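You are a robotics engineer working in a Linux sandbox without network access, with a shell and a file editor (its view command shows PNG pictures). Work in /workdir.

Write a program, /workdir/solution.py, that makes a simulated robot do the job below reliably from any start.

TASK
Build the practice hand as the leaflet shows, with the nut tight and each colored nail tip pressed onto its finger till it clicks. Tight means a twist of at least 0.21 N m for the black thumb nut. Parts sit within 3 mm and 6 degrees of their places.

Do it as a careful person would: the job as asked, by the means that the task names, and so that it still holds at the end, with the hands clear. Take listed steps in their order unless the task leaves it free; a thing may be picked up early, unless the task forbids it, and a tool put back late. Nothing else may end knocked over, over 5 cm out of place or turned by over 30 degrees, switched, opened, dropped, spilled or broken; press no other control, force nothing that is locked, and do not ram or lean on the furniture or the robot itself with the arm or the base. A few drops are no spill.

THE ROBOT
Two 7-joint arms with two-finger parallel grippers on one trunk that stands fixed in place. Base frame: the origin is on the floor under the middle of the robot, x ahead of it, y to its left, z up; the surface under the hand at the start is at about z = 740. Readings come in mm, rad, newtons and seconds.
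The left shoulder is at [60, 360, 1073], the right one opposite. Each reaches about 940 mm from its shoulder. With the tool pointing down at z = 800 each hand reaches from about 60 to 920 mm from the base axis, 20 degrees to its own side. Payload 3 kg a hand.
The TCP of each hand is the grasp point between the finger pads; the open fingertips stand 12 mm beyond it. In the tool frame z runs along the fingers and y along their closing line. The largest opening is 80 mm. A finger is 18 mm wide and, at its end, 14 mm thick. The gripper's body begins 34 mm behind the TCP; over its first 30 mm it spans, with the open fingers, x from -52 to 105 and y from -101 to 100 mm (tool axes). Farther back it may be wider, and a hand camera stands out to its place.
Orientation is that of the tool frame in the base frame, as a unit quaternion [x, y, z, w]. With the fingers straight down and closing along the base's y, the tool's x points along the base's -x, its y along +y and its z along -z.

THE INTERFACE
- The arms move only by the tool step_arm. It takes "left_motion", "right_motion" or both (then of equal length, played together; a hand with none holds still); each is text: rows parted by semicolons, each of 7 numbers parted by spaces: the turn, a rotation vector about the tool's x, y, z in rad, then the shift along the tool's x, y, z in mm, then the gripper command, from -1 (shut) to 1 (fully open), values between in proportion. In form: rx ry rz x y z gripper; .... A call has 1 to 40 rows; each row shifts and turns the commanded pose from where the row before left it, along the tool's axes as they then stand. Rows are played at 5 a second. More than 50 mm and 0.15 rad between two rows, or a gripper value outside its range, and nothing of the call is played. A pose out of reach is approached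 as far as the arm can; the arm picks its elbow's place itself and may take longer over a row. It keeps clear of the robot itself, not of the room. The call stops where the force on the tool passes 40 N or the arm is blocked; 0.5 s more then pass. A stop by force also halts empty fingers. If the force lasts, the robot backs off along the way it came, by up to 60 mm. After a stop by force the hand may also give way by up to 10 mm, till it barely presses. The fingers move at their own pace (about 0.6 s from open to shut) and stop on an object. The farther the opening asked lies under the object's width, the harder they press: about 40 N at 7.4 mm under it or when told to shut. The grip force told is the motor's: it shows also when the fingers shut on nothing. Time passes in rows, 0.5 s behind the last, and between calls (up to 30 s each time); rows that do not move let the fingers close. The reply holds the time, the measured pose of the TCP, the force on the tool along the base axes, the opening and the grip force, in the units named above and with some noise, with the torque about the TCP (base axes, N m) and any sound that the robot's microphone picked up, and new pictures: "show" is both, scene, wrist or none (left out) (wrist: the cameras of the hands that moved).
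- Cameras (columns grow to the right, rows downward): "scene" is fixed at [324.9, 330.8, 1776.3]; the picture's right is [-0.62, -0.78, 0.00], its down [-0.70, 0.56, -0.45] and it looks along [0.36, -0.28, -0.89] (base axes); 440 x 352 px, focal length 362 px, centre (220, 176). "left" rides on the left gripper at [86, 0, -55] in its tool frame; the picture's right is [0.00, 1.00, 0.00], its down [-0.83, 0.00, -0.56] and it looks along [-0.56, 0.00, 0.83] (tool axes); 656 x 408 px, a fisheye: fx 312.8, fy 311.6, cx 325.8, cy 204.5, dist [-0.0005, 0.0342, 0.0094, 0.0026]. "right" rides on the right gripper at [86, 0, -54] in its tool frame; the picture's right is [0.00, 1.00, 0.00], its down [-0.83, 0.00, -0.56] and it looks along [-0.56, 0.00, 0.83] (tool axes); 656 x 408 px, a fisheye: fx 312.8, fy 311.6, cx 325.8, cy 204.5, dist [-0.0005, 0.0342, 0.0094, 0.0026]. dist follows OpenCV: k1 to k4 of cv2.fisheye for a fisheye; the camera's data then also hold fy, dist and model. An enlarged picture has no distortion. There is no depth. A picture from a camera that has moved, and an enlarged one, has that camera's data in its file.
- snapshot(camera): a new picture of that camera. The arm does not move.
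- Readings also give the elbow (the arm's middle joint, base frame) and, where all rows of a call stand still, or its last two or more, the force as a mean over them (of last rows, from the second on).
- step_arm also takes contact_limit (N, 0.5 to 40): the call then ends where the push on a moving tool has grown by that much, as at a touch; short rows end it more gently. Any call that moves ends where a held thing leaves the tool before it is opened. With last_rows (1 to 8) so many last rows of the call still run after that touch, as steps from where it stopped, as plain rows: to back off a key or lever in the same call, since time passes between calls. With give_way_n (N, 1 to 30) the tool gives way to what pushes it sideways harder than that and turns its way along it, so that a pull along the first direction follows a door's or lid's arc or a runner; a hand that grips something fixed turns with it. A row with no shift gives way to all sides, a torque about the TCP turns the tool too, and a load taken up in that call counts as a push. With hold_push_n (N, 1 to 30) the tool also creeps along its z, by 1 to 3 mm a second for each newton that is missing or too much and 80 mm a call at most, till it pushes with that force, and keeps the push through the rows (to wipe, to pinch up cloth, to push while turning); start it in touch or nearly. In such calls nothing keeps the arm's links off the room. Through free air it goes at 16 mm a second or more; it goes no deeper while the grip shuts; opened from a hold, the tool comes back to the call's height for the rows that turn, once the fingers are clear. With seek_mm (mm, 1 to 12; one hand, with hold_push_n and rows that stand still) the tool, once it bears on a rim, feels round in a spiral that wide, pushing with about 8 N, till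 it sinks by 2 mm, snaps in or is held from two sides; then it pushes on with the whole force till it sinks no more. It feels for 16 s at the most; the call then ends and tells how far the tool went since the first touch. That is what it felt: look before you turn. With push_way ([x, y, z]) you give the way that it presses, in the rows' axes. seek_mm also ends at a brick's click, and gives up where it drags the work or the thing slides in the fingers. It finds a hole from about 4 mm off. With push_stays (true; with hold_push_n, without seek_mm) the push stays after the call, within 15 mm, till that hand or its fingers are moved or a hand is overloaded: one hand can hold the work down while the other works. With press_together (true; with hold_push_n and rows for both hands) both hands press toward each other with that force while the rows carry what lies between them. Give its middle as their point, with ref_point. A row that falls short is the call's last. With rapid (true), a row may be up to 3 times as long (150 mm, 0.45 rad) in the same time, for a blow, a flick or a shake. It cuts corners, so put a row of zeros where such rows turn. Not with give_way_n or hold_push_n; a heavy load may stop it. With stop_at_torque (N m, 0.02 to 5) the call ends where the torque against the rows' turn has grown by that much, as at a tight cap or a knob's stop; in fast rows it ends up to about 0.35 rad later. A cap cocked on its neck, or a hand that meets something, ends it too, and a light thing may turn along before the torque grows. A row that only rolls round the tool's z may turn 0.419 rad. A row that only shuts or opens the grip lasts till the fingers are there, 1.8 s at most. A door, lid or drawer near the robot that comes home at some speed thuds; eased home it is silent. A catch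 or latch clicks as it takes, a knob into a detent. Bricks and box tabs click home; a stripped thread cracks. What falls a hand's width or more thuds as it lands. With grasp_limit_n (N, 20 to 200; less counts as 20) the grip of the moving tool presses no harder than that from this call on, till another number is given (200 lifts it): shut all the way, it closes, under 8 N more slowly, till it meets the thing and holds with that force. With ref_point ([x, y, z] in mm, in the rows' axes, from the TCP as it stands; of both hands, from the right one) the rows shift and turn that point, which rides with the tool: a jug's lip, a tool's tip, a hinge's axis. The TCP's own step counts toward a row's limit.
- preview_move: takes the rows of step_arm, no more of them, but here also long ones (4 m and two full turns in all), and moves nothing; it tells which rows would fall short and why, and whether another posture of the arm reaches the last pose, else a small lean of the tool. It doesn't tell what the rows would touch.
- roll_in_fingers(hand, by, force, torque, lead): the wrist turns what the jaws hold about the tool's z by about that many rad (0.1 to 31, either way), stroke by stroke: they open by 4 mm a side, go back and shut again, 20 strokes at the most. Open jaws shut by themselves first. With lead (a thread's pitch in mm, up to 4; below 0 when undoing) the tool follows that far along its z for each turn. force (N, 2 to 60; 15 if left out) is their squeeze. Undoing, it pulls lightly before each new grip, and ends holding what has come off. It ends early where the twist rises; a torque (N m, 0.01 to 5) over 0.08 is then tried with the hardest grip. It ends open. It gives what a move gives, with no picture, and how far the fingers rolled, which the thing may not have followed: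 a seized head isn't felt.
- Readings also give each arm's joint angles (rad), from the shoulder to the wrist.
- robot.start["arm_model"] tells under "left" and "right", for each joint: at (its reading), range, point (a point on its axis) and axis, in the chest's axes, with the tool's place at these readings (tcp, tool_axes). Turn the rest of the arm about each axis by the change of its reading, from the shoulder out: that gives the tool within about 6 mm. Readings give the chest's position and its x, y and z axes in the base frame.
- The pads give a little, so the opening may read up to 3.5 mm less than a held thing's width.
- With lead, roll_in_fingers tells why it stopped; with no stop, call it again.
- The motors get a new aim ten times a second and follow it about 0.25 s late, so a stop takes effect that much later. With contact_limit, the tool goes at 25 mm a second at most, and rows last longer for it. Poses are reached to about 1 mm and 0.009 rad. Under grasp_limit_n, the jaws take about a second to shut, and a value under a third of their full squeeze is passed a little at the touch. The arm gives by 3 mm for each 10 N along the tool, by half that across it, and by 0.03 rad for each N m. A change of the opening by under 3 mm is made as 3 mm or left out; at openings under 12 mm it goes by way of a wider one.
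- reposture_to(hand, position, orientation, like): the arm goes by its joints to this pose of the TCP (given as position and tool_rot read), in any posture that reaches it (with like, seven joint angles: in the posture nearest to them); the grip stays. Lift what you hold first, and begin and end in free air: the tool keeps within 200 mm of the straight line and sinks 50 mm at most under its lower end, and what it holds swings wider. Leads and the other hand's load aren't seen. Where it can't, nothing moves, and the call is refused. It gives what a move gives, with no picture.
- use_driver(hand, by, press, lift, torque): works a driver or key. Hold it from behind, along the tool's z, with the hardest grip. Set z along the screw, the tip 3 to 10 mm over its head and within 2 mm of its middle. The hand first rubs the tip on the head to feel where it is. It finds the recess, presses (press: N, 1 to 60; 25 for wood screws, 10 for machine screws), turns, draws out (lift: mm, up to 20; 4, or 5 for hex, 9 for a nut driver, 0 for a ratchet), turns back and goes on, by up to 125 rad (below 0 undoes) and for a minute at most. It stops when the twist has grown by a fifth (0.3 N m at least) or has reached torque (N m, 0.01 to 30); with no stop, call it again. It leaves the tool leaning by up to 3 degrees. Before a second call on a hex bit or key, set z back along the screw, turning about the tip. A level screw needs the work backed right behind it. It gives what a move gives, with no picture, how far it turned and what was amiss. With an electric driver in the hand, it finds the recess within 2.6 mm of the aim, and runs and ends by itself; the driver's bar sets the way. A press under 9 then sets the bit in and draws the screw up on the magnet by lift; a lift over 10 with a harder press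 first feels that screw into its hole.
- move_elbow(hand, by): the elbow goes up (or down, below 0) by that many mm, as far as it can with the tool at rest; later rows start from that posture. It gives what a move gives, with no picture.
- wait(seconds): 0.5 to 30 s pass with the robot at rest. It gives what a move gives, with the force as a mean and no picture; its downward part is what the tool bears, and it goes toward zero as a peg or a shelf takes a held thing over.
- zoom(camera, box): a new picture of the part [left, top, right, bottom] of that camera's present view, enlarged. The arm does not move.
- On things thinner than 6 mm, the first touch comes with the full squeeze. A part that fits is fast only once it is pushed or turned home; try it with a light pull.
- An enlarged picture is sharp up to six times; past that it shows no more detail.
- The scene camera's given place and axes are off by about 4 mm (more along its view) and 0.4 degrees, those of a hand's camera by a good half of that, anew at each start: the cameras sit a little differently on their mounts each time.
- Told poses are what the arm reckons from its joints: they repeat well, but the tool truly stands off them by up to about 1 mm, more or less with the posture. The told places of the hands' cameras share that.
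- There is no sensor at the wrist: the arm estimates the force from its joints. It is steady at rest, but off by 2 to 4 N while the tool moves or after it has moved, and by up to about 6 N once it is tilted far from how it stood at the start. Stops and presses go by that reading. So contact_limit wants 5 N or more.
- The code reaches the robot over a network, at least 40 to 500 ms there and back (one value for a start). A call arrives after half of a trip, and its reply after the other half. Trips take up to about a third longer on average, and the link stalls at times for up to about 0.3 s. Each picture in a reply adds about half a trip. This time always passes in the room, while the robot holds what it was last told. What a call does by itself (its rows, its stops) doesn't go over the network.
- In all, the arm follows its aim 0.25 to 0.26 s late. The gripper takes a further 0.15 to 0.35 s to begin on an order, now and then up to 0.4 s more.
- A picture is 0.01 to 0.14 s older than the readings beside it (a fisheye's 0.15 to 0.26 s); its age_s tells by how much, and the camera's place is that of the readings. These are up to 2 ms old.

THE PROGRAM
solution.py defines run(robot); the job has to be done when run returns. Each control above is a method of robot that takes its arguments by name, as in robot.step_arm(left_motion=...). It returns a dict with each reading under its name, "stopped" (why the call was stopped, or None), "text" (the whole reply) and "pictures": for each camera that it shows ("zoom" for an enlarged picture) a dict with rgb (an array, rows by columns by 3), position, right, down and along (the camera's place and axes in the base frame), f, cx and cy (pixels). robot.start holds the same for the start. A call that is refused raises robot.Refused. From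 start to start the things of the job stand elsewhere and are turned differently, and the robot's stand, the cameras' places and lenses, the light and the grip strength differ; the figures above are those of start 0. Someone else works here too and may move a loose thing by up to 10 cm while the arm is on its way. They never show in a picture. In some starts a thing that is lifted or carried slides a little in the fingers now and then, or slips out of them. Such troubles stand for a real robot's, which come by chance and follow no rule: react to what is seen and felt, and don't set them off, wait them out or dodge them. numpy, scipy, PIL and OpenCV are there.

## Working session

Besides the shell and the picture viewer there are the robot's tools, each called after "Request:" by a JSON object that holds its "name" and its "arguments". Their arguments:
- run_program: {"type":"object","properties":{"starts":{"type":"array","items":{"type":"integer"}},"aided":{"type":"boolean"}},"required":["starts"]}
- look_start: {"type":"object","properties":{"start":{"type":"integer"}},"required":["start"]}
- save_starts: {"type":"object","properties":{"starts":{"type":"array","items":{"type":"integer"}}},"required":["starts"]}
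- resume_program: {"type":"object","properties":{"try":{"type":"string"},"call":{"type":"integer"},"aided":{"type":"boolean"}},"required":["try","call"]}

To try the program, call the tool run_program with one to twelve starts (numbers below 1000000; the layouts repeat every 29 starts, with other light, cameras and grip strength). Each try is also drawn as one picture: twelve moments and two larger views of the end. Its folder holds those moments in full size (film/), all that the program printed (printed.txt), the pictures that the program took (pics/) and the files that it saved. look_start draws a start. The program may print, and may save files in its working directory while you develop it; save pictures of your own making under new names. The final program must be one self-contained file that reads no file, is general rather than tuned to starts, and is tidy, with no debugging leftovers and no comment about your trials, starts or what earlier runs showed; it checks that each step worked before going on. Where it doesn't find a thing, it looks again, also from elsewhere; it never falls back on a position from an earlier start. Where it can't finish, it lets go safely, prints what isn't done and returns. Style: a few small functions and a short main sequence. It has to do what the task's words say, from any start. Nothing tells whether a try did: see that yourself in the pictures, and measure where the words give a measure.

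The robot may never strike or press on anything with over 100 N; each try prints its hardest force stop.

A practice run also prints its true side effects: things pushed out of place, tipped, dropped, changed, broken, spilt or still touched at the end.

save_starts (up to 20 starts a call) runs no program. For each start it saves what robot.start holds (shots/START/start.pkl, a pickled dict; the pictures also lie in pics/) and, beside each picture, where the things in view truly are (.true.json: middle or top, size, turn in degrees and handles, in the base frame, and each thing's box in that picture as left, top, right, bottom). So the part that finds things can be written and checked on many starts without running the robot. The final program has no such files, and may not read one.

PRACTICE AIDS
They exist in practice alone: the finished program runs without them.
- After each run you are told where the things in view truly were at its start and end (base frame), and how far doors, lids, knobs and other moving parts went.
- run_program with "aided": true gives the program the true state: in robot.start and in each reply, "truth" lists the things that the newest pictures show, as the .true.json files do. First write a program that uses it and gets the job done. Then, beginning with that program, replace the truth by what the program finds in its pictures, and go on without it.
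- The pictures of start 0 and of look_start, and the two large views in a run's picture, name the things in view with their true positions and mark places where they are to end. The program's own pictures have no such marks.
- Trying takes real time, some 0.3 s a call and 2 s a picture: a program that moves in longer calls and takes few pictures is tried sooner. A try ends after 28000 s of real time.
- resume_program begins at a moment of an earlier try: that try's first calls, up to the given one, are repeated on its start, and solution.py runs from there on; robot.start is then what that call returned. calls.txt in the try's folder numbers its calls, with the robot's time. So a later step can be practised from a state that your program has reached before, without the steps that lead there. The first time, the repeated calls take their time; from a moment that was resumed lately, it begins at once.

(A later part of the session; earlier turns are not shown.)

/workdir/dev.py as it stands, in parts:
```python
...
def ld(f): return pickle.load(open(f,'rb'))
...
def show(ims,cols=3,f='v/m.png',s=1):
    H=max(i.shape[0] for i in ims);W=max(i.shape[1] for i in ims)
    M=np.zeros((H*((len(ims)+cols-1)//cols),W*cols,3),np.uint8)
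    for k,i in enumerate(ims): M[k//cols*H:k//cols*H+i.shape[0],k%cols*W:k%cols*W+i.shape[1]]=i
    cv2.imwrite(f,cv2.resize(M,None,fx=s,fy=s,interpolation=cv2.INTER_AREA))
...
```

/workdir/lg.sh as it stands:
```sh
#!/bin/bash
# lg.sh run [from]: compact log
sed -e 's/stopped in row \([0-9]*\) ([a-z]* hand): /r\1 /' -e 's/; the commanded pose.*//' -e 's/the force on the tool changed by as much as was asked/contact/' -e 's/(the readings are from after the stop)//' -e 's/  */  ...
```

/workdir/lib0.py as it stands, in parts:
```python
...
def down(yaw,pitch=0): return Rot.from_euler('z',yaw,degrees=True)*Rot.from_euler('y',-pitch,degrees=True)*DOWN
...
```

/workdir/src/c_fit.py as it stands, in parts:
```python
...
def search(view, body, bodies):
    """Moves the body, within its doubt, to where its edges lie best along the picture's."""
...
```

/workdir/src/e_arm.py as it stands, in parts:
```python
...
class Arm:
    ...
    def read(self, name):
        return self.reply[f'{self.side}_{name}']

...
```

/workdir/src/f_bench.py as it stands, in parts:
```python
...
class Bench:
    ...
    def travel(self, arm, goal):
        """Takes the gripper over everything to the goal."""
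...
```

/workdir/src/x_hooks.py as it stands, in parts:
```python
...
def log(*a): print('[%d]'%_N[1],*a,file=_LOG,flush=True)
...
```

```bash
cd /workdir; ./lg.sh 020_start7 | grep -B3 -A3 'limit at 40' | cut -c1-200; python3 - <<'EOF'
from dev import *
ims=[cv2.imread(f)[::-1,::-1] for f in ('runs/020_start4/v042.png','runs/020_start9/v103.png','runs/020_start9/v104.png','runs/020_start9/v094.png','runs/020_start9/v107.png','runs/020_start9/v098.png')]
show(ims,3,s=.66)
EOF
```

```text
[324] circled [ 0.89 0.2 1.45 0.37 0.25 -0.25] [-1.1, 0.5, -1.4]
[325] left cl7 t 893.3 [595.8, -147.6, 791.6] F [1.1, 1.2, 2.5] w 14.0 STOP None {}
[325] lower orange 0.7 left [-0.48 -0.41 1.17 0.01 -0.24 0.33] held [ 3.45 0.05 -11.76 -0.04 -0.37 -0.24]
[326] left {'hold_push_n': 18} t 895.3 [596.5, -148.1, 789.4] F [-0.2, 1.0, 0.1] w 13.6 STOP r6 the force on the tool passed its limit at 40 N 
[330] fit v93 stand moved [ 0.19 -0.13 0.55 0.01 0. -0.07] at [690.99 -89.17 762.5 0.21 -0.11 0.04] sup 0.96
[330] fit v93 orange moved [ 0.12 -0.18 -0.02 0.43 1.26 0.6 ] at [ 599.52 -145.34 779.26 0.22 0.05 29.5 ] sup 1.00
[330] orange OFF [ 0.12 -0.18 -0.02 0.43 1.26 0.6 ] sup 1.00
```

View /workdir/v/m.png

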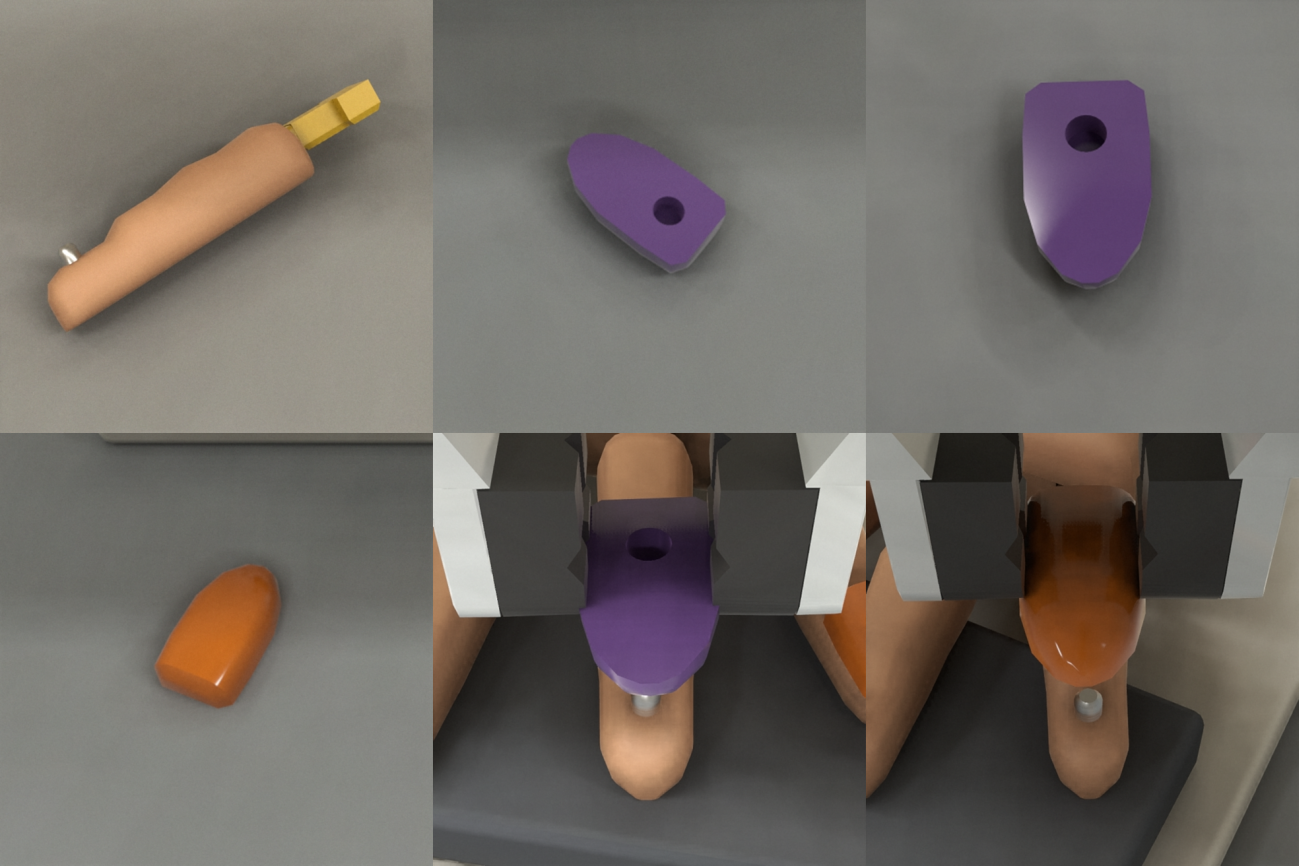

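```bash
cd /workdir
python3 - <<'EOF'
import glob,re,collections,numpy as np
S=collections.defaultdict(list)
for f in glob.glob('runs/020*/log.txt')+glob.glob('runs/019*/log.txt'):
    L=open(f).read().split('\n')
    for i,l in enumerate(L):
        m=re.search(r'best v\d+ (\w+) of (\d+).*sup ([\d.]+)',l)
        if m and 'measure' not in L[i+1] and 'best' not in L[i+1]: S['insp '+m[1]].append(float(m[3]))
        m=re.search(r'measure (\w+) .*sup ([\d.]+)',l)
        if m: S['meas '+m[1]].append(float(m[2]))
        m=re.search(r'\] (\w+) OFF .*sup ([\d.]+)',l)
        if m: S['chk '+m[1]].append(float(m[2]))
for k in sorted(S): print(k,len(S[k]),np.sort(S[k])[:5],np.median(S[k]))
EOF
python3 - <<'EOF'
from dev import *
ims=[]
for k in range(3):
    z=ld('runs/018_start3/grip%d.pkl'%k); im=np.ascontiguousarray(np.asarray(z['rgb'])[:,:,::-1]); ims.append(im)
show(ims,3)
EOF
```

```text
chk cover 8 [0.81 0.83 0.84 0.84 0.85] 0.845
chk index 10 [0.87 0.87 0.91 0.91 0.91] 0.915
chk little 9 [0.84 0.9  0.9  0.92 0.92] 0.92
chk middle 8 [0.75 0.76 0.77 0.79 0.82] 0.8049999999999999
chk nut 8 [0.76 0.79 0.84 0.85 0.85] 0.85
chk orange 8 [1. 1. 1. 1. 1.] 1.0
chk palm 10 [0.94 0.96 0.97 0.98 0.99] 0.99
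chk pink 7 [0.97 1.   1.   1.   1.  ] 1.0
chk purple 7 [0.97 0.98 1.   1.   1.  ] 1.0
chk red 8 [0.95 0.95 0.95 0.97 0.97] 0.97
chk ring 8 [0.92 0.93 0.95 0.95 0.95] 0.95
chk teal 8 [0.88 0.9  0.92 0.92 0.92] 0.92
chk thumb 9 [0.87 0.94 0.96 0.97 0.97] 0.97
insp cover 8 [0.86 0.86 0.86 0.86 0.87] 0.865
insp index 13 [0.88 0.9  0.91 0.91 0.91] 0.92
insp little 10 [0.9  0.9  0.92 0.92 0.92] 0.925
insp middle 14 [0.94 0.94 0.94 0.95 0.95] 0.96
insp nut 8 [0.7  0.75 0.76 0.78 0.8 ] 0.79
insp orange 9 [0.97 0.98 1.   1.   1.  ] 1.0
insp palm 19 [0.93 0.97 0.98 0.99 0.99] 0.99
insp pink 7 [0.99 1.   1.   1.   1.  ] 1.0
insp purple 9 [0.76 0.95 0.96 0.96 0.98] 0.98
insp red 8 [0.95 0.96 0.96 0.97 0.98] 0.975
insp ring 13 [0.47 0.9  0.9  0.9  0.91] 0.93
insp stand 10 [0.   0.25 0.28 0.29 0.33] 0.385
insp teal 8 [0.91 0.93 0.96 0.96 0.98] 0.97
insp thumb 13 [0.89 0.92 0.92 0.93 0.94] 0.94
meas cover 26 [0.65 0.77 0.8  0.82 0.82] 0.86
meas index 20 [0.83 0.83 0.84 0.85 0.88] 0.935
meas little 18 [0.81 0.86 0.87 0.88 0.88] 0.9
meas middle 16 [0.8  0.85 0.87 0.89 0.89] 0.95
meas nut 18 [0.75 0.76 0.77 0.77 0.79] 0.805
meas orange 8 [0.96 0.98 0.99 1.   1.  ] 1.0
meas palm 28 [0.95 0.96 0.96 0.96 0.96] 0.97
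meas pink 7 [1. 1. 1. 1. 1.] 1.0
meas purple 11 [0.86 0.87 0.91 0.91 0.99] 0.99
meas red 8 [1. 1. 1. 1. 1.] 1.0
meas ring 16 [0.91 0.92 0.93 0.93 0.93] 0.94
meas teal 8 [0.86 1.   1.   1.   1.  ] 1.0
meas thumb 18 [0.88 0.9  0.9  0.91 0.91] 0.955
```

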